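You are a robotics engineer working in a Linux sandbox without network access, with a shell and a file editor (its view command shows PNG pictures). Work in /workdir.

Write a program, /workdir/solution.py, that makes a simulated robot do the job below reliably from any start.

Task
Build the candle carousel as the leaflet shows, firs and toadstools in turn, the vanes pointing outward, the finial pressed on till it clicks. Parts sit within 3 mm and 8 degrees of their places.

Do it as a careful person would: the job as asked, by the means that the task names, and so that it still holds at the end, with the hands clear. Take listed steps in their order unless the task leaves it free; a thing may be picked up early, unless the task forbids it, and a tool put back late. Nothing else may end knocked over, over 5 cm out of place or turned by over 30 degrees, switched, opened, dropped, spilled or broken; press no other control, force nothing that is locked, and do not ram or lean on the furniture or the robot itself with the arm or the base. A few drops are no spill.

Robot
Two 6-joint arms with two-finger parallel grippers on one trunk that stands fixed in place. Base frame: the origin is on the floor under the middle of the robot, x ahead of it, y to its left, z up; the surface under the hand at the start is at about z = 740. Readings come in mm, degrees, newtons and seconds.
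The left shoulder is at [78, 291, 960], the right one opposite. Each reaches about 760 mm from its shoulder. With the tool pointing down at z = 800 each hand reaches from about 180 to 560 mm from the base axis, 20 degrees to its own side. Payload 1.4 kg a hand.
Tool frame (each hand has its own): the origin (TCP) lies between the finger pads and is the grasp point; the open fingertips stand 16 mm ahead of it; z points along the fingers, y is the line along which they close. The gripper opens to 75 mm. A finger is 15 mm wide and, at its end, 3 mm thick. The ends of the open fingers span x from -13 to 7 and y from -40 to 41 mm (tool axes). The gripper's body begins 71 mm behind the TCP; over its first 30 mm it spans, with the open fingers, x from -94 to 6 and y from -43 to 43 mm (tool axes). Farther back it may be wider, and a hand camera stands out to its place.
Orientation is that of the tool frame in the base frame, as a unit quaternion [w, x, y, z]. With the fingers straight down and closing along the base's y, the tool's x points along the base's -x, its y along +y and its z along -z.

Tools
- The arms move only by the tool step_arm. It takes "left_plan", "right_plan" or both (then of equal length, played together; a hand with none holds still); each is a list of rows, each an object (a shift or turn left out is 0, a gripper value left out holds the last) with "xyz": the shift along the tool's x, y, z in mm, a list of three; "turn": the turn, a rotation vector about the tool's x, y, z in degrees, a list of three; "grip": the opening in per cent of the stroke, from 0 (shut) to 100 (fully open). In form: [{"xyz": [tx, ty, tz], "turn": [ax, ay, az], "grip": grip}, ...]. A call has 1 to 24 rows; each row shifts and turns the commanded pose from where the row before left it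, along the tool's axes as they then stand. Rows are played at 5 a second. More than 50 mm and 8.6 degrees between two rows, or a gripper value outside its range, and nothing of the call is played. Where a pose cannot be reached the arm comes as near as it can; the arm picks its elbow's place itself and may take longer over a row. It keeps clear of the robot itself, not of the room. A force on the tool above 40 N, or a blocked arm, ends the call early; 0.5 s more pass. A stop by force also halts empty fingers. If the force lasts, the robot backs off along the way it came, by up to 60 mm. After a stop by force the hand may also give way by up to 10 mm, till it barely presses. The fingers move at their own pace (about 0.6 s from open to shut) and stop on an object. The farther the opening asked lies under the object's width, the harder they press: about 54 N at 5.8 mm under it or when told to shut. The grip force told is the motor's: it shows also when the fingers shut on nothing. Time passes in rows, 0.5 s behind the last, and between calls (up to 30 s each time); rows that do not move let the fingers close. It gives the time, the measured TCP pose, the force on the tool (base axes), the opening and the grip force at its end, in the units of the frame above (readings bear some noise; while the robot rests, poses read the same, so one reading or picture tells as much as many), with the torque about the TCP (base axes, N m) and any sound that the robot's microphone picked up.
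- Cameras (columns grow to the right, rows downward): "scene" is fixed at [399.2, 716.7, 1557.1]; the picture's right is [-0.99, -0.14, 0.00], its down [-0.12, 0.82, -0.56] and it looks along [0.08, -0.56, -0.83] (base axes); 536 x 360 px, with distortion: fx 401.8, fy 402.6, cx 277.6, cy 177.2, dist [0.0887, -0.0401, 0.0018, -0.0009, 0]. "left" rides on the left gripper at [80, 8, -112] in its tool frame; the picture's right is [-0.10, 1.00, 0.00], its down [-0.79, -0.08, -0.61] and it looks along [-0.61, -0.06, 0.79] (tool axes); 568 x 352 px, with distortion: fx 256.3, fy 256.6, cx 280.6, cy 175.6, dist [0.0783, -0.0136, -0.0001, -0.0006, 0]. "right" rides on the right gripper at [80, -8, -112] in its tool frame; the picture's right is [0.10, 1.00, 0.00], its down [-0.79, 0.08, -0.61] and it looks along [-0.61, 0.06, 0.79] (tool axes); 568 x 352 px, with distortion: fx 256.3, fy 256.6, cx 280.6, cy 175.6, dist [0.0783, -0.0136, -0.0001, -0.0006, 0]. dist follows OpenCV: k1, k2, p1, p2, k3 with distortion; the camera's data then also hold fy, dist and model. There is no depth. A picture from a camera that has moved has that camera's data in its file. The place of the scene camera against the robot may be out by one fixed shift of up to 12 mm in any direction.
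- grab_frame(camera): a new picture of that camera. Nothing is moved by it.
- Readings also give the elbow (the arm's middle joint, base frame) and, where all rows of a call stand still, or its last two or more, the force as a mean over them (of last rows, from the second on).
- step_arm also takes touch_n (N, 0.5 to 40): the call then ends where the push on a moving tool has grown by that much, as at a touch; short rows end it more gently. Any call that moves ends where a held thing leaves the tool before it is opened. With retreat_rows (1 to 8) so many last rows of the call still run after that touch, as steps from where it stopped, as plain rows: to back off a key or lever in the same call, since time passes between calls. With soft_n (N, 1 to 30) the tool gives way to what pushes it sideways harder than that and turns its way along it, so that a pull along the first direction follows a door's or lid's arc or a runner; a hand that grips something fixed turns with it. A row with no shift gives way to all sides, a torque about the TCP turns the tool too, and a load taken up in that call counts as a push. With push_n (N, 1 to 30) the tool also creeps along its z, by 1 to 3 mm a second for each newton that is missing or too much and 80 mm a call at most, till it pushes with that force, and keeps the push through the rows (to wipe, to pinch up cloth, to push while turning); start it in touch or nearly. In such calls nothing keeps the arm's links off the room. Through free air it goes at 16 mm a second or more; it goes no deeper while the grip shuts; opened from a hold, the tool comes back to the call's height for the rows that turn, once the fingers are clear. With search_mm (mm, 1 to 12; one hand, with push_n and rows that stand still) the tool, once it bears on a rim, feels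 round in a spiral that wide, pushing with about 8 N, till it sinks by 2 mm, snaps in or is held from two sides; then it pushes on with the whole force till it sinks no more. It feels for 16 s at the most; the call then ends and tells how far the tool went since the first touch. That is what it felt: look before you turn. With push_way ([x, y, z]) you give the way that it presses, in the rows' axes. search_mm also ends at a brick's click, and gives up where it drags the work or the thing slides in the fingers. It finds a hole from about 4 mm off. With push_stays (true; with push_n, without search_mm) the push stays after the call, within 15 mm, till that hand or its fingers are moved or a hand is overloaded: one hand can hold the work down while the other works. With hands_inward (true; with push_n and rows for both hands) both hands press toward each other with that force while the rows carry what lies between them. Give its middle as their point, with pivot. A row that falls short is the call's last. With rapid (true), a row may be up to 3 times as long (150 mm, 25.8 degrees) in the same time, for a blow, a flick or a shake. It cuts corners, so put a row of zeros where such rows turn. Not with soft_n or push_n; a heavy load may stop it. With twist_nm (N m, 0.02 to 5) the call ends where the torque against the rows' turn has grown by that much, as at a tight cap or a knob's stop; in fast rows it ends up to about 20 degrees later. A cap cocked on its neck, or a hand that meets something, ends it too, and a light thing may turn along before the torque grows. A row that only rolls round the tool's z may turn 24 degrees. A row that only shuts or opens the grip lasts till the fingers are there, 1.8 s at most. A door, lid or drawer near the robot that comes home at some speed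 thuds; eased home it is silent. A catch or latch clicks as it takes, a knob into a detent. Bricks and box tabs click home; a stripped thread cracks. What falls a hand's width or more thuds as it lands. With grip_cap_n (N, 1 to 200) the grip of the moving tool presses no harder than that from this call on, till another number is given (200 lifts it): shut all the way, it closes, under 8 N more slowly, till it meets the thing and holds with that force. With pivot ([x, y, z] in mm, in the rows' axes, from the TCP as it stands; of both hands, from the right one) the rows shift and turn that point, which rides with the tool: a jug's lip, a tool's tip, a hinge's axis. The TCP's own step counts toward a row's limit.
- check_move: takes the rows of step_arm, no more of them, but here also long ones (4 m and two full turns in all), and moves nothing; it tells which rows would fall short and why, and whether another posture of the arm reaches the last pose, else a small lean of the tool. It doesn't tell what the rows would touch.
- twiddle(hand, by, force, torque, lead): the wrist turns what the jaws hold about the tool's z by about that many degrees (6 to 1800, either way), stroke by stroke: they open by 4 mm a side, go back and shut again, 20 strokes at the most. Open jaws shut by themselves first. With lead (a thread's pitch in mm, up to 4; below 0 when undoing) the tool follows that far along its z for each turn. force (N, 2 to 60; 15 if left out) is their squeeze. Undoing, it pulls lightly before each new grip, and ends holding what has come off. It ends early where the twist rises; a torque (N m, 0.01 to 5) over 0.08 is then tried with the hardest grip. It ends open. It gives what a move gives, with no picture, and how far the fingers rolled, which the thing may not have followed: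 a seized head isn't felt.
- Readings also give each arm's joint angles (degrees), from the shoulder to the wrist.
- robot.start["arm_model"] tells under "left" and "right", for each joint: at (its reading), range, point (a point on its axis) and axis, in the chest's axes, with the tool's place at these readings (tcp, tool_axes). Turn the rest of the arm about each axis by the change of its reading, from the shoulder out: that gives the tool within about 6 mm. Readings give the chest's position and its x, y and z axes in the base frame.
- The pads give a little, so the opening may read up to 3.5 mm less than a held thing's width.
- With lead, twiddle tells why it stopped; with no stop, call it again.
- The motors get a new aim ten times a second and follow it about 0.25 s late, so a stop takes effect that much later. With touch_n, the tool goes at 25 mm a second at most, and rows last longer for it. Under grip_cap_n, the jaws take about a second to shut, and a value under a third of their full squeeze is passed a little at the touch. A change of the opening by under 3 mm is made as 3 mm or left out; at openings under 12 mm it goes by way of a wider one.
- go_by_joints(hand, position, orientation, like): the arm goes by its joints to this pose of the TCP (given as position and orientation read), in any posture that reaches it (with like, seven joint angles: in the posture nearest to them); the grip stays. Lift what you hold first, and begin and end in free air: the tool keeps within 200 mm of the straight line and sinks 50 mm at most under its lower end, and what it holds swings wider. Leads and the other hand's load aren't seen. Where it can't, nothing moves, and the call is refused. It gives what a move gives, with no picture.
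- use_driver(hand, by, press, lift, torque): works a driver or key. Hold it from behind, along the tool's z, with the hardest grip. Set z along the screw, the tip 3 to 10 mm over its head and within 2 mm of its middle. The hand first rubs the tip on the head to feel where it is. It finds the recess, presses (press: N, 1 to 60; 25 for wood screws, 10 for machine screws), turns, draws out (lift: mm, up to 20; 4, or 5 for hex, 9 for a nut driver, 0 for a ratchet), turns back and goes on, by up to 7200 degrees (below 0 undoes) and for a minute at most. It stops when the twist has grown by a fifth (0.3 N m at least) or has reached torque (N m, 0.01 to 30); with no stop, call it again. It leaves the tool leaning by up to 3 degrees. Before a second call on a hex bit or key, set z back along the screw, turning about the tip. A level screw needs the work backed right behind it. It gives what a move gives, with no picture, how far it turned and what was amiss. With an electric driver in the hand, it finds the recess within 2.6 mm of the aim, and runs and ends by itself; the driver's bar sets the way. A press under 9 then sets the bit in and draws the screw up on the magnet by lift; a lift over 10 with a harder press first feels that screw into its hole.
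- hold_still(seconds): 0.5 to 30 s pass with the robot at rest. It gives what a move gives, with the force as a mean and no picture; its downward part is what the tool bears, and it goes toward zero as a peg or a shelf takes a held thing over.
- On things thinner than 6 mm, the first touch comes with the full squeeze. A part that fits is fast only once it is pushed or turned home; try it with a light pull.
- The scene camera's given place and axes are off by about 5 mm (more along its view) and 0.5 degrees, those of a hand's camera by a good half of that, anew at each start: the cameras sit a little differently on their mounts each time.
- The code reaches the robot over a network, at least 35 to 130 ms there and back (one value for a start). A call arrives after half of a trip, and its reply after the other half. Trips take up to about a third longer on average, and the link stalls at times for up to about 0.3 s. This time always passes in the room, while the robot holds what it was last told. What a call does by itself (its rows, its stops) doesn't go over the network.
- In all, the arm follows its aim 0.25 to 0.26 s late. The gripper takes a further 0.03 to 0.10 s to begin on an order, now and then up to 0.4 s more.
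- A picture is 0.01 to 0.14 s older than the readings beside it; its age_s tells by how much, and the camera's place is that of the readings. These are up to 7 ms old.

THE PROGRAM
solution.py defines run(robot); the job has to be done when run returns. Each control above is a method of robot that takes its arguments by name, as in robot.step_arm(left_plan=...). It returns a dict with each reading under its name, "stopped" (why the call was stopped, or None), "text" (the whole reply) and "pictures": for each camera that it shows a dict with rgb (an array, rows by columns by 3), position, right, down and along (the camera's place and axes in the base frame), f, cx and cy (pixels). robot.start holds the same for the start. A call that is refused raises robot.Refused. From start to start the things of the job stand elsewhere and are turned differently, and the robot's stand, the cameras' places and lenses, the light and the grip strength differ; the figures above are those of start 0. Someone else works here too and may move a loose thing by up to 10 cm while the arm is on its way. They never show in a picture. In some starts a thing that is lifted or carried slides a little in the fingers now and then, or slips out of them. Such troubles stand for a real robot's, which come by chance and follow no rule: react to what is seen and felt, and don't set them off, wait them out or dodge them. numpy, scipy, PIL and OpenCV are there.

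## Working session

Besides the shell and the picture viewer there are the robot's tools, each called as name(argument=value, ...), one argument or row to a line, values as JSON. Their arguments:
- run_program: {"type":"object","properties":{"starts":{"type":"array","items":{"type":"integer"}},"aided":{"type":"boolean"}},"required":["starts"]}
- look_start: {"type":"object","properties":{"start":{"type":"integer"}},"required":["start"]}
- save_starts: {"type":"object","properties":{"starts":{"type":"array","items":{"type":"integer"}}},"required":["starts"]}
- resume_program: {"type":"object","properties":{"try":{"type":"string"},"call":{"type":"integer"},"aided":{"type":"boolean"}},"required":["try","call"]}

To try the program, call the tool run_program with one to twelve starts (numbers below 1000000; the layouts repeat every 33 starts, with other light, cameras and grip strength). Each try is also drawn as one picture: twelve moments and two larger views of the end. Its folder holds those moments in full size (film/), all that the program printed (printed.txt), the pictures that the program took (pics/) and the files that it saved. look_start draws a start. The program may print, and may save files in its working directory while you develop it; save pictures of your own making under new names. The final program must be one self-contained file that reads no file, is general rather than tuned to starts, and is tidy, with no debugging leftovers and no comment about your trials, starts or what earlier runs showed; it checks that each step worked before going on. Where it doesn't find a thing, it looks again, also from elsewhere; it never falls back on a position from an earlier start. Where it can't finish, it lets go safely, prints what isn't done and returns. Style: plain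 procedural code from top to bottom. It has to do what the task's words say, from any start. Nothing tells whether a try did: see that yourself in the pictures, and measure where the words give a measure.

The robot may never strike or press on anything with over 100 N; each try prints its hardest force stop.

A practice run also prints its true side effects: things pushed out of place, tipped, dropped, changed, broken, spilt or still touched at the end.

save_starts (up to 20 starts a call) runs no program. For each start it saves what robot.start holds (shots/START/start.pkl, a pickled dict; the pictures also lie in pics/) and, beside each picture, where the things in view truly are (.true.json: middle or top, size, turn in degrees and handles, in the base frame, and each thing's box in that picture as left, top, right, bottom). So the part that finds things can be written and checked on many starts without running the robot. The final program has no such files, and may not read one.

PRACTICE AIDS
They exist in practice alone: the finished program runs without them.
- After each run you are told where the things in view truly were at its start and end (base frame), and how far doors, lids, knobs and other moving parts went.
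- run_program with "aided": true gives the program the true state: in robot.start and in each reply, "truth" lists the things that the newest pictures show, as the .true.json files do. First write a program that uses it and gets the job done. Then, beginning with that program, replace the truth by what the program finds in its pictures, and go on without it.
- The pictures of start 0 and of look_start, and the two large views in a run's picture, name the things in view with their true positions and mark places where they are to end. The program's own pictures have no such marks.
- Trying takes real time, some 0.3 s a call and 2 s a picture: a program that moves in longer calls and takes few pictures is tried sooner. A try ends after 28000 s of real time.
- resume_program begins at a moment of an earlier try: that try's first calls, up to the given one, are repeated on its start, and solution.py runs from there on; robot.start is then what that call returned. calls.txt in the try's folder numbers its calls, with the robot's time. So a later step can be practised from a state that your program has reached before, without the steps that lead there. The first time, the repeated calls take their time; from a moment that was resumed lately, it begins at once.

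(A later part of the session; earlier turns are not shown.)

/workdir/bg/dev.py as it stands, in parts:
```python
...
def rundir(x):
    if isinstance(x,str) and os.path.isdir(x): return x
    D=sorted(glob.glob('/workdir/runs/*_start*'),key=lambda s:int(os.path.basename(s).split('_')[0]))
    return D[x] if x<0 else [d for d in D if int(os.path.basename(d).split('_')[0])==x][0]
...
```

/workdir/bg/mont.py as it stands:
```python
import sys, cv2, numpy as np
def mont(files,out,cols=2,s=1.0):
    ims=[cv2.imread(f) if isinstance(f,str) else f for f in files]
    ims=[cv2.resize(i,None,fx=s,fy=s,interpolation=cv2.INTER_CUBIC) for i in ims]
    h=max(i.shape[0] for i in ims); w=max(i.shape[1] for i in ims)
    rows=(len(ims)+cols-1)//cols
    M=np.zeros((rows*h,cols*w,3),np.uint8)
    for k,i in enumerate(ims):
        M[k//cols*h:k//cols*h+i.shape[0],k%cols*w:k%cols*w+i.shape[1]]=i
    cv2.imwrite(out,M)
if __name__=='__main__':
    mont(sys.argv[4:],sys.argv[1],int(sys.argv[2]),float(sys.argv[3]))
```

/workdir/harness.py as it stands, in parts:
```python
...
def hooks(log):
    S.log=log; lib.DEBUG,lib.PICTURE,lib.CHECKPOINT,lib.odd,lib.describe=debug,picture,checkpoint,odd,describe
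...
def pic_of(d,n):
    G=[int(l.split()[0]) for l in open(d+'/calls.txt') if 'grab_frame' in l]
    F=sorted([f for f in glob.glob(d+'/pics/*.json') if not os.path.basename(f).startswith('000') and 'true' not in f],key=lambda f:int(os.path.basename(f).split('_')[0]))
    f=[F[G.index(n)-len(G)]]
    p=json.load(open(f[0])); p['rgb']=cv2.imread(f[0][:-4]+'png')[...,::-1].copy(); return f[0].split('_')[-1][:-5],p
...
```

```bash
cd /workdir && cat src/e_move.py
```

```text
# ---------------------------------------------------------------- keeping clear of things

def thinned(points, step):
    """Fewer of a gripper's points: so far apart near the fingertips, and wider with the distance from them."""
    level = np.round(np.log2(1 + norm(points) / 30))[:, None]
    return points[np.unique(np.c_[np.round(points / step / 2 ** level), level], axis=0, return_index=True)[1]]


GRIPPER = RANDOM.permutation([(*point, side) for side, body in ((-1, FINGERS[-1]), (1, FINGERS[1]), (0, PALM))
                              for point in thinned(body.skin, 2.5)])
ARM_RADIUS = 55
STAND_POINTS = skin([block((80, 166), (-430, 430), (800, 860))], 8)


def leaflet_on(ends, back):
    """A search tree over the face of the leaflet, from the two ends of its foot and the way it leans."""
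    along, up = grid(np.linspace(0, 1, 80), np.arange(0, 300, 6))
    return cKDTree(ends[0] + np.outer(along, ends[1] - ends[0]) + np.outer(up, UP + 0.33 * back))


def gripper_points(gap, stride=1):
    """Points on a gripper with one gap or several, and how much room each of them needs."""
    return GRIPPER[::stride, :3] + np.multiply.outer(gap, GRIPPER[::stride, 3:] / 2 * Y), 1.5 + norm(GRIPPER[::stride, :3]) / 16


def body_points(hand, q, gap, load=None, stride=1):
    """Points on a hand, its load and (the last ten) its arm for rows of joints, and the room that each needs."""
    points, needs = gripper_points(gap, stride)
    load = np.zeros((0, 3)) if load is None else load[::stride]
    _, elbow, _, wrist, tool = (nudged(hand.origin, hand.errors[6:]) @ link for link in links(q + hand.errors[:6]))
    groups = [apply(tool @ hand.fix, points), apply(tool @ hand.fix, load),
              apply(elbow, np.outer(np.linspace(0, 1, 7), FOREARM)), apply(wrist, block(0, 0, (0, 45, 80)))]
    return np.concatenate(groups, 1), np.r_[needs, [1.5] * len(load), [ARM_RADIUS] * 10]


def own_room(q):
    """How much room the hand and its camera have beside their own upper arm and its foot."""
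    shoulder, *_, tool = links(q)
    points = apply(inv(shoulder) @ tool, [(104, 24, -122), (104, -24, -122), (0, 0, 10)])
    beside_arm = norm(points - np.clip(points[..., 2:], -80, UPPER_ARM) * UP) - ARM_RADIUS
    points = apply(tool, block((72, 104), (-24, 24), -122))
    return np.minimum(beside_arm.min(-1), norm(points - np.clip(points[..., 2:], -100, 30) * UP).min(-1) - 66)


def stand_room(q, gap, stride):
    """How much room the hand has before the stand as the robot reckons it, which goes by the read joints."""
    x, _, z = np.moveaxis(apply(links(q)[-1], gripper_points(gap, stride)[0]), -1, 0)
    return np.hypot(np.maximum(x - 106, 0), np.maximum(abs(z + 130) - 30, 0)).min(-1) - 6


def floor_height(points):
    """The height of the mat, or of the table beside it."""
    x, y = points[..., 0], points[..., 1]
    return np.where((x > MAT_X[0] - 3) & (x < MAT_X[1] + 3) & (abs(y) < MAT_Y[1] + 3), 0, TABLE_Z)


def surroundings(job, hand, ignore=(), partner=(0,)):
    """Search trees over what a hand must not touch, each with the extra room it needs.

    The other arm counts where it is, lowered by each of the heights under partner; with none, it and its load don't.
    """
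    second = other(job, hand)
    ignore = [*ignore, hand.held, None if partner else second.held]
    things = [apply(world(part), part.shape.skin) for part in job.parts if part not in ignore]
    fixed = [KIT.skin[KIT.skin[:, 2] > 1], job.leaflet.data, apply(job.stand.T, STAND_POINTS)]
    clouds = [(np.concatenate(fixed + things), 0)]
    if partner:
        points = body_points(second, second.q[None], second.gap)[0] - np.outer(partner, UP)[:, None]
        clouds += [(points[:, :-10].reshape(-1, 3), 28), (points[:, -10:].reshape(-1, 3), ARM_RADIUS + 20)]
    return [Bag(tree=cKDTree(cloud, balanced_tree=False), extra=extra, low=cloud.min(0), high=cloud.max(0))
            for cloud, extra in clouds]


def room(around, points, needs, enough=10):
    """For each row of points the least room, up to enough, that they have beyond their needs."""
    spare = points[..., 2] - floor_height(points) - (needs - 2)
    for cloud in around:
        reach = needs + cloud.extra + enough
        near = ((points > cloud.low - reach[:, None]) & (points < cloud.high + reach[:, None])).all(-1)
        for group in (near & (needs < 6), near & (needs >= 6) & (needs < 30), near & (needs >= 30)):
            if group.any():
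                column = np.nonzero(group)[1]
                distance = cloud.tree.query(points[group], distance_upper_bound=reach[column].max())[0]
                spare[group] = np.minimum(spare[group], distance - needs[column] - cloud.extra)
    return np.minimum(spare.min(-1), enough)


def room_at(hand, around, q, gap, load=None, stride=1, enough=10):
    """The least room that an arm has, for each row of its joints."""
    return np.min([room(around, *body_points(hand, q, gap, load, stride), enough), own_room(q),
                   stand_room(q, gap, stride)], 0)


def load_points(hand):
    return None if hand.held is None else apply(hand.held.T, hand.held.shape.skin[::3])


def between(a, b, step):
    """Rows of joints from a to b, about so many mm apart at the hand, that start and end gently."""
    poses = links(a + np.linspace(0, 1, 9)[:, None] * (b - a))[-1]
    steps = offset(poses[:-1], poses[1:])
    length = 8 * np.maximum(norm(steps[:, :3]), 5 * norm(steps[:, 3:])).max()
    share = np.linspace(0, 1, int(1.5 * length / step) + 2)[1:, None]
    return a + share ** 2 * (3 - 2 * share) * (b - a)


# ---------------------------------------------------------------- moving

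def record(job, reply):
    for hand in job.hands:
        hand.q = solve_joints(inv(hand.foot) @ read_pose(reply, hand.name))
        hand.gap, hand.force = reply[hand.name + '_finger_gap'], np.array(reply[hand.name + '_force'])
        hand.tool = node(tool_pose(hand))
        if hand.held is not None:
            hand.held.parent = hand.tool
    return reply


def forget(job, part):
    """Drops a part, and what it carries, from the known ones, and notes where to look for it."""
    for rider in riders(job, part):
        forget(job, rider)
    job.parts.remove(part)
    job.last_seen = apply(world(part), part.shape.middle)
    for hand in job.hands:
        hand.held = None if hand.held is part else hand.held


def riders(job, wheel):
    return [part for part in job.parts if part.parent is wheel]


def regain(job, hand):
    """Gives the arm a known aim again, just above where it stands, after a call that ended early."""
    aim = joints_for(hand, at(0, 0, 3) @ tool_pose(hand))
    hand.aim = np.clip(aim if joint_room(aim) > -4 else hand.q, *(JOINT_LIMITS + (1, -1)).T)
    pose = hand.foot @ links(hand.aim)[-1]
    try:
        record(job, job.robot.go_by_joints(hand=hand.name, position=pose[:3, 3].tolist(),
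                                           orientation=np.roll(Rotation.from_matrix(pose[:3, :3]).as_quat(), 1).tolist()))
    except job.robot.Refused:
        hand.aim = hand.q.copy()


def row_size(a, b):
    """The step between two rows of joints, as a share of the longest that is allowed."""
    step = offset(links(a)[-1], links(b)[-1])
    return max(norm(step[:3]) / 47, norm(step[3:]) / 8.1)


def play(job, hand, path):
    """Commands rows of joints. Returns whether they were all played."""
    if not np.isfinite(path).all():
        return False
    path = [np.clip(q, *(JOINT_LIMITS + (-4, 4)).T) for q in path]
    path = [q for a, b in zip([hand.aim, *path], path)
            for q in np.linspace(a, b, 2 if row_size(a, b) < 1 else int(1.3 * row_size(a, b)) + 2)[1:]]
    for first in range(0, len(path), 24):
        poses = links(np.array([hand.aim, *path[first:first + 24]]))[-1]
        steps = inv(poses[:-1]) @ poses[1:]
        plan = [dict(xyz=step[:3, 3].tolist(), turn=turn_vector(step).tolist()) for step in steps]
        reply = record(job, job.robot.step_arm(**{hand.name + '_plan': plan}))
        hand.aim = np.array(path[first + len(plan) - 1])
        job.clicked |= 'snap' in reply['text'] or 'click' in reply['text']
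        job.unsure |= 'thud' in reply['text']
        if reply['stopped'] or 'out of reach' in reply['text']:
            DEBUG('STOP', hand.name, reply['stopped'], odd(reply))  #DEV
            regain(job, hand)
            return False
    return True


def waysides(hand, q):
    """Rows of joints by which a hand may leave a pose, or come to it."""
    tool = tool_pose(hand, q)
    outward = unit(tool[:3, 3] * (1, 1, 0))
    poses = [at(0, 0, lift) @ tool for lift in (50, 100, 170)]
    poses += [at(0, 0, 20) @ tool @ at(0, 0, -60), frame(40 * outward + 60 * UP) @ tool, frame(50 * outward + 10 * UP) @ tool]
    tucked = [q + share * (np.r_[q[0], REST[1:]] - q) for share in (0.4, 1)]
    return [q] + [way for way in [*joints_for(hand, np.array(poses)), *tucked] if joint_room(way) > -2]


def way_out(hand, q, spare):
    """Rows of joints that lead from a pose to ever more room, found by trying short moves at random."""
    chain = [q]
    for size in (8, 14, 24, 40, 50):
        tool, here = tool_pose(hand, chain[-1]), spare(chain[-1][None], 30)[0]
        drift = RANDOM.dirichlet((1, 1), 80) @ [UP, -tool[:3, 2]]
        steps = RANDOM.normal(size=(80, 6)) * size * (0.5, 0.5, 0.5, 0.2, 0.2, 0.2) + np.c_[size * drift, 0 * drift]
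        rows = joints_for(hand, nudged(tool, steps))
        rows = rows[(joint_room(rows) > min(-2, joint_room(q))) & (here < 30)]
        roomiest = rows[np.argsort(-spare(rows, 60, 5))[:6]] if len(rows) else []
        chain += next(([row] for row in roomiest if spare(between(chain[-1], row, 8), 30).min() > here - 0.7), [])
    return chain


def free_way(hand, start, goal, spare, growth):
    """Corners of a short way on which the room grows by so much per mm from its ends, or None."""
    ends, known = np.array([start, goal]), {}
    least = spare(ends)

    def is_free(a, b):
        path = between(a, b, 18)
        distances = norm(links(path)[-1][:, None, :3, 3] - links(ends)[-1][:, :3, 3])
        wanted = np.minimum(14, (least + growth * distances).min(1))
        return all((spare(path[k::4]) >= wanted[k::4] - 1).all() for k in range(min(4, len(path))))

    ways = [[start, a, b, goal] for a in waysides(hand, start) for b in waysides(hand, goal)]
    ways += [[start, a, REST * (hand.side * share, 1, 1, 1, 1, 1), b, goal] for _, a, b, _ in ways for share in (-3, 1)]
    for way in sorted(ways, key=lambda way: norm(np.diff(way, axis=0)).sum() + 5 * len(way)):
        legs = {(a.tobytes(), b.tobytes()): (a, b) for a, b in zip(way, way[1:]) if norm(a - b) > 1e-6}
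        for key, leg in legs.items():
            if key not in known and all(known.get(key, True) for key in legs):
                known[key] = is_free(*leg)
        if all(known.get(key, False) for key in legs):
            return [b for a, b in legs.values()]
    return None


def route(job, hand, goal, around=None):
    """Corners of a free way from where the hand is to the goal's joints, or None. Tight ends are left first."""
    around, load = around or surroundings(job, hand), load_points(hand)

    def spare(q, enough=15, stride=1):
        return room_at(hand, around, q, hand.gap, load, stride, enough)

    for growth, escape in ((0.25, False), (0.25, True), (0.1, False), (0.1, True), (0.1, True)):
        out, back = (way_out(hand, end, spare) if escape else [end] for end in (hand.q, goal))
        way = free_way(hand, out[-1], back[-1], spare, growth)
        if way is not None:
            DEBUG('route', growth, escape, spare(np.array([hand.q, goal])), len(out), len(way), len(back), quiet=growth > .2)  #DEV
            return [*out[1:], *way, *back[-2::-1]]
    DEBUG('no route', spare(np.array([hand.q, goal])), hand.q, goal)  #DEV
    return None


REST = np.array([8.0, -18, 12, 75, 0, 0])


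def follow(job, hand, corners, step=36):
    path = [q for a, b in zip([hand.aim, *corners], corners) for q in between(a, b, step)]
    return play(job, hand, path)


def travel(job, hand, goal):
    """Goes to the goal's joints by a free way."""
    corners = route(job, hand, goal) if joint_room(goal) > -4 else None
    if corners is None or not follow(job, hand, corners):
        hand.shunned.append(np.nan_to_num(goal))
        raise Setback(f'the {hand.name} hand did not get to its goal')


def visit(job, hand, goals, partner=(0,)):
    """Goes to the first of many rows of joints that has room and a free way to it. Returns whether there was one."""
    around = surroundings(job, hand, partner=partner)
    roomy = (q for q in goals if room_at(hand, around, q[None], hand.gap, load_points(hand), 1, 15)[0] > 14)
    for _, goal in zip(range(6), roomy):
        corners = route(job, hand, goal, around)
        if corners is not None and follow(job, hand, corners):
            return True
    return False


def rest(job, hand):
    hand.fix = np.eye(4)
    if norm(hand.aim - REST * (hand.side, 1, 1, 1, 1, 1)) > 1:
        travel(job, hand, REST * (hand.side, 1, 1, 1, 1, 1))


def set_grip(job, hand, gap):
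    record(job, job.robot.step_arm(**{hand.name + '_plan': [dict(grip=float(np.clip(gap / 0.75, 0, 100)))]}))


LAG = np.array([0.25, 0.5, 0.45, 0.35, 0.4, 0.3])
SHAKE = np.array([0.3, 0.7, -0.5, 0.5, -0.45, 0.35])


def line_to(hand, goal, rows, pivot=(0, 0, 0)):
    """Rows of joints that take the tool straight to a pose."""
    start = tool_pose(hand)
    return joints_for(hand, nudged(start, np.linspace(0, 1, rows + 1)[1:, None] * offset(start, goal, pivot), pivot))


def glide(job, hand, goal, step=8, tremble=0, slack=4):
    """Moves straight to a pose, with each joint aimed ahead by what its friction makes it lag."""
    way = offset(tool_pose(hand), goal)
    path = line_to(hand, goal, int(max(norm(way[:3]), 4 * norm(way[3:])) / step) + 2)
    if joint_room(path).min() < -slack:
        return False
    return play(job, hand, shaken(path + LAG * np.clip((path[-1] - hand.q) / 0.15, -1, 1), tremble, 0))


def shaken(path, first, last):
    """A path with a fading tremble on it, which frees the joints from their friction."""
    sizes = np.minimum(np.linspace(first, last, len(path)), 0.95 / row_size(path[0] - SHAKE, path[0] + SHAKE))
    return path + (sizes * (-1) ** np.arange(len(path)))[:, None] * SHAKE


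def run_up(hand, goal, way, tremble):
    """Rows of joints that tremble a way off a pose and then come to it briskly, which ends alike each time."""
    line = joints_for(hand, frame(np.outer(np.linspace(1, 0, 4 if norm(way) < 15 else 7), way)) @ goal)
    if joint_room(line).min() < -4:
        raise Setback(f'the {hand.name} hand cannot reach its goal')
    lead = LAG * np.clip((line[-1] - line[0]) / 0.15, -1, 1)
    return np.r_[line[:1], shaken(np.tile(line[0], (23 - len(line), 1)), tremble, 1), line[:1], line[1:] + lead]


def sink(job, hand, depth, rows, tremble=0):
    """Lowers the hand's aim, so that it pushes on where it can't follow."""
    path = hand.aim + np.linspace(0, 1, rows + 1)[1:, None] * (joints_for(hand, at(0, 0, -depth) @ tool_pose(hand)) - hand.q)
    ending = shaken(np.tile(path[-1], (8, 1)), tremble, 0) if tremble else path[:0]
    if joint_room(path[-1]) < -9 or not play(job, hand, np.r_[shaken(path, tremble, tremble), ending]):
        raise Setback(f'the {hand.name} hand was stopped on its way down')


STIFFNESS = np.array([80, 80, 80, 10, 10, 10]) * np.pi / 180


def strain_for(q, force):
    """How many degrees beyond where they stand the joints are aimed to push straight down with a force."""
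    heights = links(q[..., None, :] + 0.01 * np.eye(7, 6, -1))[-1][..., 2, 3]
    return force * np.degrees(heights[..., :1] - heights[..., 1:]) / 10 / STIFFNESS


def press(job, hand, easy, force):
    """From an easy aim, pushes straight down with a force for a second, trembling, and eases off again."""
    path = easy + np.outer(np.r_[1:5, [5] * 6, 4:-1:-1] / 5, strain_for(hand.q, force))
    if joint_room(path).min() < -9:
        raise Setback(f'the {hand.name} hand cannot push any harder')
    play(job, hand, shaken(path, 2.8, 0))
```

```bash
cd /workdir && d=$(ls -d runs/*_start203 | tail -1); grep -nE "SETBACK|STOP|survey|^[0-9]+ .*look|fetch|TRUE|FINAL" $d/log.txt | grep -v ':\.' | cut -c1-170 | head -90
```

```text
54: 56 survey 26 [] []
56: 56 fetch turntable left 1 0.0 4 at[-1.17 0.98 69.29] w13.8 tilt50 [37. 200. 75.] 0
103: 95 fetch toadstool right 0 1.0 44 at[1.11 0.64 30.53] w24.8 tilt40 [-210. 97. 20.] 0
173: 151 fetch fir left 1 8.0 44 at[-3.83 -6.63 25.43] w24.4 tilt50 [-95. 231. 27.] 0
254: 210 fetch toadstool left 0 inf 46 at[-1.33 0.77 30.29] w24.8 tilt50 [-5. 310. 20.] 0
271: 230 fetch toadstool left 0 3.0 46 at[-1.33 0.77 30.29] w24.8 tilt50 [-5. 310. 20.] 0
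324: 273 fetch fir left 1 inf 37 at[0.7 -1.93 24.64] w24.4 tilt20 [-49. 394. 27.] 0
341: 294 fetch fir left 2 97.0 44 at[1.33 -7.54 25.43] w24.4 tilt50 [-49. 394. 27.] 0
358: 316 fetch fir left 2 8.0 42 at[2.2 -6.04 26.66] w24.4 tilt40 [-49. 394. 27.] 0
490: 420 fetch pillar left 0 0.0 24 at[-1.51 -0.27 63.29] w15.1 tilt50 [37. 353. 61.] 0
536: 459 fetch pillar left 0 3.0 24 at[-1.53 0. 63.29] w15.1 tilt50 [37. 297. 61.] 0
579: 495 fetch candle right 1 6.0 98 at[-4.5 -2.6 55. ] w13.8 tilt60 [-163. -75. 32.] 0
623: 533 fetch candle left 1 6.0 98 at[-4.5 2.6 55. ] w13.8 tilt60 [-163. 75. 31.] 0
669: 573 fetch candle right 0 0.0 36 at[-0.98 -0.83 46.53] w13.8 tilt40 [-163. -25. 32.] 0
729: 626 fetch candle right 0 0.0 36 at[-0.98 -0.83 46.53] w13.8 tilt40 [-163. 25. 32.] 0
781: 673 fetch beam left 9 41.0 123 at[-25. 0. 15.] w18 tilt0 [-148. 265. 4.] 0
826: 717 SETBACK the left camera cannot see the place of the beam
902: 765 fetch hub left 0 1.0 20 at[-6.79 -1.2 39.79] w11.8 tilt50 [-206. -181. 24.] 0
969: 811 fetch vane right 8 10.0 143 at[63.39 -3.35 27.28] w36.0 tilt27 [3. -201. 15.] 0
1026: 855 fetch vane right 17 39.0 None at[23. -2.61 23.26] w25.399178829980208 tilt47 [77. -160. 11.] 30
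1128: 935 fetch vane right 10 11.0 150 at[69.07 -3.59 27.77] w36.0 tilt46 [-63. -200. 15.] 0
1179: 975 fetch vane right 2 37.0 12 at[-6.43 0. 30.16] w11.6 tilt40 [-121. -408. 2.] 30
1184: 979 SETBACK the vane is not where it was
1195: 987 fetch vane right 17 12.0 98 at[54.93 -3.59 27.77] w36.0 tilt46 [3. -320. 15.] 0
1201: 990 SETBACK the vane is not where it was
1212: 999 fetch vane right 3 37.0 14 at[-8.66 0. 27.5 ] w11.6 tilt60 [-120. -409. 2.] 34
1334: 1098 fetch vane right 7 37.0 415 at[8.03 0. -3.58] w5.9 tilt140 [70. -432. 1.] 155
1347: 1114 SETBACK the fingers did not close well on the vane
1358: 1123 fetch vane right 18 41.0 None at[24.86 -1.62 25.72] w25.697668762144865 tilt28 [2. -320. 15.] 0
1362: 1126 SETBACK the vane is not where it was
1373: 1134 fetch vane right 20 40.0 None at[23.53 -2.38 24.42] w25.464953617530284 tilt36 [2. -320. 15.] 0
1377: 1138 SETBACK the vane is not where it was
1388: 1146 fetch vane right 19 40.0 None at[24.91 -2.33 27.2 ] w25.692845141739753 tilt23 [2. -320. 15.] 0
1492: 1228 fetch vane right 22 inf 415 at[8.03 0. -3.58] w5.9 tilt140 [87. -425. 1.] 154
1510: 1245 fetch vane right 27 75.0 None at[6.93 4.5 0.41] w12.04299250236556 tilt129 [87. -425. 1.] 154
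1531: 1264 fetch vane right 29 43.0 None at[6.83 3.65 -0.77] w12.892896378201332 tilt131 [87. -425. 1.] 154
1536: 1268 SETBACK the vane is not where it was
1547: 1276 fetch vane right 20 44.0 415 at[8.03 0. -3.58] w5.9 tilt140 [88. -425. -0.] 155
1648: 1361 fetch finial right 6 2.0 46 at[2.62 7.2 16.03] w24 tilt50 [-200. -341. 11.] 0
1652: 1365 SETBACK the finial is not where it was
1678: 1384 fetch finial right 8 2.0 46 at[2.62 7.2 16.03] w24 tilt50 [-200. -340. 10.] 0
```

```bash
cd /workdir && d=$(ls -d runs/*_start203 | tail -1); ls $d | head -20; grep -E " look " $d/log.txt | awk '{n=$1; sub(/^\./,"",n); if (n+0>=800 && n+0<=1010) print}' | cut -c1-150 | head -90
```

```text
calls.txt
ck0002.pkl
ck0056.pkl
ck0068.pkl
ck0095.pkl
ck0113.pkl
ck0151.pkl
ck0167.pkl
ck0210.pkl
ck0230.pkl
ck0244.pkl
ck0273.pkl
ck0294.pkl
ck0316.pkl
ck0328.pkl
ck0420.pkl
ck0433.pkl
ck0459.pkl
ck0472.pkl
ck0495.pkl
 880 look left [((0.0), 0), ((0.0), 0)] [0. 0. 0. 0. 0. 0.]
 881 look right [((0.0), 0), ((0.0), 0)] [0. 0. 0. 0. 0. 0.]
 884 look left [((0.0), 0), ((0.0), 0)] [0. 0. 0. 0. 0. 0.]
 885 look right [((0.0), 0), ((0.0), 0)] [0. 0. 0. 0. 0. 0.]
 888 look left [((0.0), 0), ((0.0), 0)] [0. 0. 0. 0. 0. 0.]
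 889 look right [((0.0), 0), ((0.0), 0)] [0. 0. 0. 0. 0. 0.]
 892 look left [((0.0), 0), ((0.0), 0)] [0. 0. 0. 0. 0. 0.]
 893 look right [((0.0), 0), ((0.0), 0)] [0. 0. 0. 0. 0. 0.]
 896 look left [((0.0), 0), ((0.0), 0)] [0. 0. 0. 0. 0. 0.]
 897 look right [((0.0), 0), ((0.0), 0)] [0. 0. 0. 0. 0. 0.]
 898 look left [((0.0), 0), ((0.0), 0)] [0. 0. 0. 0. 0. 0.]
 899 look right [((0.0), 0), ((0.0), 0)] [0. 0. 0. 0. 0. 0.]
 904 look left [((0.0), 0), ((0.0), 0)] [0. 0. 0. 0. 0. 0.]
 905 look right [((0.0), 0), ((0.0), 0)] [0. 0. 0. 0. 0. 0.]
 908 look left [((0.0), 0), ((0.0), 0)] [0. 0. 0. 0. 0. 0.]
 912 look left [((0.22), 915), ((0.29), 1875)] [0. 0. 0. 0. 0. 0.]
 979 look right [((0.24), 267), ((0.32), 588)] [0. 0. 0. 0. 0. 0.]
 990 look right [((0.1), 315), ((0.28), 854)] [0. 0. 0. 0. 0. 0.]
 993 look right [((0.21), 721), ((0.38), 870)] [0. 0. 0. 0. 0. 0.]
 1002 look right [((0.38), 382), ((0.33), 602)] [0. 0. 0. 0. 0. 0.]
```

```bash
cd /workdir && cat harness.py
```

```text
"""Development harness: logs, debug pictures and checkpoints round lib.run."""
import sys,os,time,pickle,collections,traceback,re,resource,glob
os.environ['OMP_NUM_THREADS']=os.environ['OPENBLAS_NUM_THREADS']='1'
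from dev import *
cv2.setNumThreads(1)
S=Bag(n=0,pic=0,t0=time.time(),views=collections.deque(maxlen=4),log=None,job=None,stop=None,texts=None)
def odd(r): return [l for l in r['text'].split('\n') if l.strip() and not l.startswith(('stops so far','time_s','left_','right_','chest','left joints','right joints'))]
class Count:
    def __init__(s,robot): s.robot=robot; s.start=robot.start; s.Refused=robot.Refused
    def __getattr__(s,name):
        def call(**kw):
            S.n+=1; r=getattr(s.robot,name)(**kw)
            if name!='grab_frame':
                print(S.n,name,*[(k,len(v)) for k,v in kw.items() if 'plan' in k],r['time_s'],r['left_finger_gap'],r['right_finger_gap'],r['left_force'],r['right_force'],odd(r),file=S.texts,flush=True)
                if not r['stopped'] and odd(r): debug('text',odd(r))
            if r.get('truth'): lean(r['truth'])
            return r
        return call
def lean(truth):
    c=[t['centre'] for t in truth if t['name']=='small candle']
    if len(c)==4 and np.ptp(c,axis=0)[:2].min()>90 and np.ptp(c,axis=0)[2]<3: S.centre=np.mean(c,0)*(1,1,0)+(0,0,749)
    if getattr(S,'centre',None) is None: return
    t=' '.join(f"{t['name'].split()[-1][:3]}{fmt(t['centre']-S.centre)}/{t['tilt']}" for t in truth if t['name'].split()[-1] in ('turntable','pillar','beam','hub','finial') and norm((t['centre']-S.centre)[:2])<80)
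    if S.job and seated(S.job,'finial'):
        for x in truth:
            c=x['centre']-S.centre; S.final={k:v for k,v in getattr(S,'final',{}).items() if k[0]!=x['name'] or norm(np.array(k[1])-c)>25}; S.final[(x['name'],tuple(c))]=x['tilt']
    if t!=getattr(S,'lean',None) and 'bea' in t: S.lean=t; debug('TRUE',t,quiet=True)
def fmt(a):
    s=np.array2string(a,precision=1,suppress_small=True,separator=' ',max_line_width=300) if isinstance(a,np.ndarray) else str(a)
    return re.sub(r'\[ ','[',re.sub(r' +',' ',re.sub(r'np\.(float|int)\d+|array|np\.','',s)))
def debug(*a,quiet=False):
    print('.' if quiet else '',S.n,*map(fmt,a),file=S.log,flush=True)
    if a[0]=='SETBACK': dump(f'sb{S.n:04d}.pkl',views=[Bag(**{**vars(v),'image':None,'likeness':None,'ridges':None}) for v in S.views])
FIXED=dict(SHAPES,kit=KIT,stand=STAND,body=BODY,palm=PALM,f1=FINGERS[1],f2=FINGERS[-1]); IDS={id(v):k for k,v in FIXED.items()}
class Pick(pickle.Pickler):
    def persistent_id(s,o): return IDS.get(id(o))
class Unpick(pickle.Unpickler):
    def persistent_load(s,k): return FIXED[k]
def dump(f,**more):
    job=S.job; r=job.robot; job.robot=None; Pick(open(f,'wb')).dump((job,S.n,more)); job.robot=r
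def picture(tag,views,target,bodies,r=50):
    if not views: return
    ims=[crop(v,target,r,300,[S.job.kit,*bodies],scene(S.job)) for v in views]+[crop(v,target,r,300) for v in views]
    show(ims,len(ims),1,f'dbg{S.n:04d}_{tag}.png')
class Done(BaseException): pass
def checkpoint(job):
    S.job=job; dump(f'ck{S.n:04d}.pkl')
    debug('--',f'{time.time()-S.t0:.0f}s cpu{time.process_time():.0f} {resource.getrusage(0).ru_maxrss>>10}MB',sum(p.seat is not None for p in job.parts),'seated')
    if S.stop and S.stop(job): raise Done
def restore(f):
    job,n,more=Unpick(open(f,'rb')).load(); job.kit.shape=KIT; job.unsure=getattr(job,'unsure',False); job.setbacks=getattr(job,'setbacks',0); job.early_picks=getattr(job,'early_picks',0); job.rightings=getattr(job,'rightings',0)
    for h in job.hands: h.setbacks=getattr(h,'setbacks',0)
    for p in job.parts: p.shape=SHAPES[p.kind]; p.studied=getattr(p,'studied',False)
    for v in more.get('views',[]): v.image=cv2.GaussianBlur(v.rgb.astype(np.float32),(0,0),0.6); v.likeness=colour_maps(v); v.marks=getattr(v,'marks',[])
    return job,n,more
def hooks(log):
    S.log=log; lib.DEBUG,lib.PICTURE,lib.CHECKPOINT,lib.odd,lib.describe=debug,picture,checkpoint,odd,describe
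def main(robot,stop=None,resume=None,before=None):
    hooks(open('log.txt','w')); S.texts=open('texts.txt','w'); S.stop=stop; R=Count(robot); old=lib.look
    def look_(job,hand):
        v=old(job,hand); S.views.append(v); return v
    lib.look=look_
    try:
        if robot.start['time_s']>0:
            job,S.n,_=restore(resume); job.robot=R; S.job=job; record(job,robot.start) if 'left_position' in robot.start else None
            if before: before(job)
            lib.build(job); lib.finish(job)
        elif before:
            job=S.job=new_job(R); before(job); lib.build(job); lib.finish(job)
        else: lib.run(R)
    except Done: debug('stopped early')
    except Exception: debug('CRASH',traceback.format_exc()); dump('crash.pkl',views=[Bag(**{**vars(v),'image':None,'likeness':None,'ridges':None}) for v in S.views])
    for (name,c),t in sorted(getattr(S,'final',{}).items()): debug('FINAL',name,'r',round(norm(np.array(c[:2])),1),'z',round(c[2],1),'tilt',t,quiet=True)
    debug('END',f'{time.time()-S.t0:.0f}s')
def pic_of(d,n):
    G=[int(l.split()[0]) for l in open(d+'/calls.txt') if 'grab_frame' in l]
    F=sorted([f for f in glob.glob(d+'/pics/*.json') if not os.path.basename(f).startswith('000') and 'true' not in f],key=lambda f:int(os.path.basename(f).split('_')[0]))
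    f=[F[G.index(n)-len(G)]]
    p=json.load(open(f[0])); p['rgb']=cv2.imread(f[0][:-4]+'png')[...,::-1].copy(); return f[0].split('_')[-1][:-5],p
def views_at(run,calls,ck=None):
    """The job of the last checkpoint before the calls, with the hands where the pictures of these calls were taken."""
    d=rundir(run); cks=sorted(glob.glob(d+'/ck*.pkl')); f=f'{d}/{ck}' if ck else [c for c in cks if int(c[-8:-4])<=calls[0]][-1]
    job,_,_=restore(f); S.job=job; gaps={}
    for l in open(d+'/texts.txt'):
        if int(l.split()[0])<calls[0]: gaps=re.findall(r'([\d.]+) ([\d.]+) \[',l)[0]
    pics=[pic_of(d,n) for n in calls]
    for name,p in pics:
        h=job.hands[name=='right']
        cam=frame(p['position'],Rotation.from_matrix(np.transpose([p['right'],p['down'],p['along']])).as_matrix())
        st=pickle.load(open('/workdir/shots/0/start.pkl','rb')); m=new_hand(st,name,h.side).mount
        h.q=h.aim=solve_joints(inv(h.foot)@cam@inv(m))
    for h,g in zip(job.hands,gaps):
        h.gap=float(g); h.tool=node(tool_pose(h))
        if h.held: h.held.parent=h.tool
    V=[]
    for name,p in pics:
        job.robot=Bag(grab_frame=lambda camera:dict(pictures={camera:p})); V.append(look(job,job.hands[name=='right']))
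    return job,V
```

```bash
cd /workdir && d=$(ls -d runs/*_start203 | tail -1); grep -E "^\.? ?[0-9]+ look " $d/log.txt | awk '{n=($1=="."?$2:$1); if (n+0>=780 && n+0<=1010) print}' | grep -v '(0.0), 0), ((0.0), 0' | sed 's/[()]//g' | cut -c1-110 | awk 'NR%2==0' | head -70
```

```text
. 783 look right [0.72, 856] [0.2 -0.5 -0. 0.2 -0.1 0. ]
. 786 look left [0.76, 420] [0.2 1. 0.4 0. -0. 0. ]
. 789 look left [0.77, 407] [-0. 0.5 0.3 0.1 0. 0.1]
. 792 look left [0.76, 416] [-0.1 0.4 0.1 -0. -0. 0.2]
. 795 look left [0.77, 411] [-0. 0.8 0.1 0. 0.1 -0. ]
. 798 look left [0.75, 431] [-0.2 0.2 0.1 0.1 -0. 0.1]
. 802 look left [0.69, 549] [-2. 0. 0.1 -0.1 -0.5 0.1]
. 807 look left [0.75, 567] [1.2 -0.8 -0.3 0. 0.5 -0.1]
. 811 look left [0.69, 690] [-0.1 -0.8 1.2 -0.2 -0.1 0.1]
. 818 look right [0.64, 501] [0.1 0.3 -0.3 0.1 0.1 0.1]
. 824 look right [0.61, 450] [0.1 -0.3 0. -0. 0. -0.1]
. 828 look right [0.67, 430] [0. 0. -0. -0. 0. 0.]
. 832 look right [0.67, 1272] [-0.5 -0.9 0.7 0. -0.1 0. ]
. 835 look right [0.68, 1191] [-0.8 1.7 -0.7 -0. 0.1 0.2]
. 839 look right [0.68, 1180] [0.2 -0.9 -0.5 -0. 0.1 -0.1]
. 843 look right [0.68, 1178] [-0.2 0.4 0. -0.1 0. 0.1]
. 846 look right [0.68, 1176] [0.3 -0.4 -0.1 0.1 -0.1 -0.1]
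. 850 look right [0.67, 1156] [-0.2 0.3 0.3 -0.1 -0.1 0.1]
. 855 look right [0.6, 1248] [0.1 -1.7 -0.4 0.1 -0. -0.1]
. 862 look right [0.61, 792] [0.7 -2.9 -0.1 0. -0. -0.3]
. 868 look right [0.23, 664, 0.56, 788] [6.2 2.8 -3.1 -0.1 0.1 0.5]
. 874 look right [0.6, 828] [-0.2 0.9 2.9 0.2 -0.1 0.2]
. 911 look right [0.65, 746] [6.3 -1.5 1.4 -0. -0.6 0.5]
. 916 look right [0.48, 253, 0.64, 702] [9.3 3.1 -0.2 0.1 0.5 0.6]
. 919 look left [0.75, 598] [0.5 1.5 0.3 -0. -0.1 0.1]
. 922 look left [0.75, 599] [-0.2 -0.2 -0.3 -0.1 -0. -0.1]
. 925 look left [0.74, 608] [-0.3 0. 0.3 -0.1 -0.1 0. ]
. 929 look left [0.72, 606] [0.1 0.4 0.7 -0.2 -0.1 0.1]
. 934 look left [0.73, 774] [-1.1 -2.1 -0.7 0.1 0.1 -0.2]
. 939 look right [0.59, 892] [4. 1.5 0.5 0.2 -0.6 0.3]
. 945 look right [0.67, 744] [-0.5 0.1 -0.2 0.1 0. -0. ]
. 951 look right [0.67, 748] [0.3 -0.1 0.1 -0. -0. -0. ]
. 955 look right [0.69, 899] [0. 0. 0. -0. 0. 0.]
. 959 look right [0.32, 1196, 0.67, 2082] [0.7 15.1 -1.1 0. 0.1 0.3]
. 963 look right [0.69, 1297] [0.3 -0.9 -0.1 -0.1 -0.1 -0.2]
. 966 look right [0.7, 1315] [-0.2 0.4 0.4 0.1 -0. 0.1]
. 970 look right [0.71, 1313] [-0.3 0.6 -0.1 -0. -0.1 0. ]
. 975 look right [0.72, 1312] [0.6 -2.4 -0.7 -0.2 0.1 -0.3]
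. 981 look right [0.4, 632, 0.6, 870] [14.3 -5.6 2.3 -1.3 -0.4 0.4]
. 985 look right [0.64, 652] [0.4 6. -2.2 0.4 -0.1 -0. ]
 990 look right [0.1, 315, 0.28, 854] [0. 0. 0. 0. 0. 0.]
. 995 look right [0.16, 1562, 0.65, 2218] [17.5 -10.1 1.9 -0.3 -1. 0.3]
. 999 look right [0.68, 424] [-0.3 5.1 0.8 0.6 0.2 0.1]
. 1005 look right [0.51, 287, 0.51, 435] [6.8 -3.3 -2.8 0.6 -0.6 0.6]
```

```bash
cd /workdir && d=$(ls -d runs/*_start203 | tail -1); awk '{n=($1=="."?$2:$1); if (n+0>=855 && n+0<=877) print}' $d/log.txt | sed 's/[()]//g' | cut -c1-150; awk '$1>=855 && $1<=877' $d/texts.txt | cut -c1-150; ls $d | grep dbg08
```

```text
. 855 look right [0.6, 1248] [0.1 -1.7 -0.4 0.1 -0. -0.1]
. 855 spin hub 0.0 [0.77] 0.77
 855 left vane 0.67 354 [-0.3 0.1 0.6 1.5 2.8 -0. ] [[0.25, -0.89, 137.66, 2.63, 0.32, -41.47]]
 855 -- 1255s cpu291 379MB 14 seated
 855 fetch vane right 17 39.0 None at[23. -2.61 23.26] w25.399178829980208 tilt47 [77. -160. 11.] 30
. 855 route 0.25 False [15. 15.] 1 1 1
. 857 route 0.25 False [15. 15.] 1 3 1
. 859 look right [0.61, 940] [0.3 1.3 0.9 -0.3 0. 0.1]
 859 before vane 0.67 208 True [0.1 0.4 -0.3 -0.1 -0. 0.1]
. 862 look right [0.61, 792] [0.7 -2.9 -0.1 0. -0. -0.3]
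. 862 reach [-0.4 -0.6 -2.8]
. 865 look right [0.58, 611] [0.3 0.5 -0.3 -0. 0.1 0.1]
. 865 reach [-1.4 2.1 0.4]
 865 reached vane 0.9 [-1.4 2.1 0.4]
. 867 TRUE tur[0. -1. 83.]/1 pil[1. 68. 65.]/0 pil[-1. -68. 65.]/0 bea[1. 0. 117.]/0 hub[0. -2. 162.]/2
. 868 look right [0.23, 664, 0.56, 788] [6.2 2.8 -3.1 -0.1 0.1 0.5]
 868 lift 35 [0.5 -0.4 0.2] [0.3 0.4 -10.4]
. 870 TRUE tur[-0.5 0.2 83. ]/0 pil[1.5 68.2 65. ]/0 pil[-1.5 -67.8 65. ]/0 bea[0.5 0.2 117. ]/0 hub[-0.5 -0.8 162. ]/2
. 871 look right [0.31, 682, 0.54, 763] [4.8 3.5 0.3 -0.1 -0. 0.5]
 871 lift 35 [0.9 -0.3 0.5] [3.8 1.8 -11.1]
. 872 TRUE tur[-0.5 0.2 83. ]/0 pil[1.5 68.2 65. ]/0 pil[-1.5 -67.8 65. ]/0 bea[0.5 0.2 117. ]/0 hub[-0.5 -1.8 162. ]/2
. 874 look right [0.6, 828] [-0.2 0.9 2.9 0.2 -0.1 0.2]
. 874 lift 35 [-0.1 1.3 41. ] [-3.4 -0.5 -0.4]
 874 hold vane [0.59] 190 24.8 0 [0.1 -0.3 0.3 -4.5 -3.3 4.2]
 874 -- 1295s cpu300 379MB 14 seated
. 875 look right [0.6, 828] [0. -0. 0. 0. -0. 0.]
 875 hold vane [0.59] 190 24.8 1 [0. -0.1 -0.1 -0.7 -0. 0.5]
 875 deliver vane right inf None 39, 'at[59.39 7.13 23.5 ] w2.0 tilt65'
. 876 route 0.25 False [15. 15.] 1 3 1
856 step_arm ('left_plan', 14) 1701.7 24.5 65.4 [0.3, -1.4, -0.7] [1.0, 0.2, -0.2] []
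857 step_arm ('right_plan', 1) 1702.8 24.5 39.4 [1.2, -1.1, 0.4] [5.6, 3.8, 1.0] []
858 step_arm ('right_plan', 17) 1707.1 24.5 39.4 [0.6, 0.1, 0.8] [-0.2, 0.0, 1.4] []
860 step_arm ('right_plan', 1) 1708.0 24.5 39.4 [0.4, -1.0, 0.5] [-0.9, -0.6, 0.9] []
861 step_arm ('right_plan', 24) 1713.4 24.5 39.4 [1.3, -1.3, 1.5] [-6.6, -1.7, 1.6] []
863 step_arm ('right_plan', 2) 1714.5 24.5 39.4 [0.6, -0.7, 1.1] [2.7, 0.5, -0.7] []
864 step_arm ('right_plan', 24) 1719.8 24.5 39.4 [0.6, -0.9, 0.4] [-4.9, -0.4, 0.4] []
866 step_arm ('right_plan', 1) 1720.9 24.5 27.3 [0.7, 0.0, -0.1] [-5.1, 0.0, -0.4] []
867 step_arm ('right_plan', 16) 1724.7 24.5 27.0 [1.6, 1.0, -0.3] [0.3, 0.4, -10.4] []
869 step_arm ('right_plan', 1) 1725.7 24.5 27.0 [1.1, -0.3, 0.3] [6.0, 0.6, 1.8] []
870 step_arm ('right_plan', 16) 1729.5 24.5 27.0 [1.2, 0.0, 0.9] [3.8, 1.8, -11.1] []
872 step_arm ('right_plan', 1) 1730.5 24.5 27.0 [1.6, -0.5, 0.6] [-2.5, -1.2, -0.9] []
873 step_arm ('right_plan', 16) 1734.3 24.5 24.8 [0.7, -1.0, -0.1] [-3.4, -0.5, -0.4] []
876 step_arm ('left_plan', 1) 1738.2 15.5 24.8 [0.9, 0.2, 0.5] [-1.8, -1.1, 0.5] []
877 step_arm ('right_plan', 24) 1743.7 15.5 24.8 [0.3, -0.1, 0.3] [0.7, 0.8, 1.8] []
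dbg0808_left.png
dbg0811_wheel.png
dbg0827_took.png
dbg0832_over.png
dbg0855_left.png
dbg0874_took.png
dbg0899_swap.png
```

```bash
cd /workdir && export OMP_NUM_THREADS=1 OPENBLAS_NUM_THREADS=1 && cat > t.py <<'E'
from harness import *
hooks(open('/dev/null','w'))
d=rundir('034_start203') if False else sorted(glob.glob('/workdir/runs/*_start203'))[-1]
ims=[pic_of(d,n)[1]['rgb'] for n in (865,868,871,874)]
im=np.vstack([np.hstack(ims[:2]),np.hstack(ims[2:])])
cv2.imwrite('v/a.png',im[...,::-1])
E
python3 t.py; cat dev.py | head -40
```

```text
"""Development helpers: recording, replaying, drawing."""
import pickle,glob,os,time,sys,json
import lib
from lib import *
from mont import mont
np.set_printoptions(precision=2,suppress=True,linewidth=170)
class Rec:
    """Wraps a robot (or replays a record first) and logs all calls."""
    def __init__(s,robot=None,replay=None,upto=None,out='rec.pkl'):
        s.robot=robot; s.log=[]; s.old=[]; s.t=0
        if replay:
            R=load(replay); s.start=R[0]; s.old=R[1:][:upto]
        else: s.start=robot.start
        s.f=open(out,'wb') if robot else None
        if s.f: pickle.dump(s.start,s.f)
        s.Refused=robot.Refused if robot else type('Refused',(Exception,),{})
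    def __getattr__(s,name):
        def call(**kw):
            n=len(s.log)
            if n<len(s.old):
                nm,k,r=s.old[n]
                if nm!=name: raise EOFError(f'replay diverged at {n}: {nm} vs {name}')
            elif s.robot is None: raise EOFError('end of record')
            else:
                t=time.time()
                try: r=getattr(s.robot,name)(**kw)
                except s.Refused as e: r=('refused',str(e))
                s.t+=time.time()-t
            s.log.append((name,kw,r))
            if s.f: pickle.dump(s.log[-1],s.f); s.f.flush()
            if isinstance(r,tuple): raise s.Refused(r[1])
            return r
        return call
def rundir(x):
    if isinstance(x,str) and os.path.isdir(x): return x
    D=sorted(glob.glob('/workdir/runs/*_start*'),key=lambda s:int(os.path.basename(s).split('_')[0]))
    return D[x] if x<0 else [d for d in D if int(os.path.basename(d).split('_')[0])==x][0]
def load(x=-1):
    R=[]
    with open(rundir(x)+'/rec.pkl','rb') as f:
```

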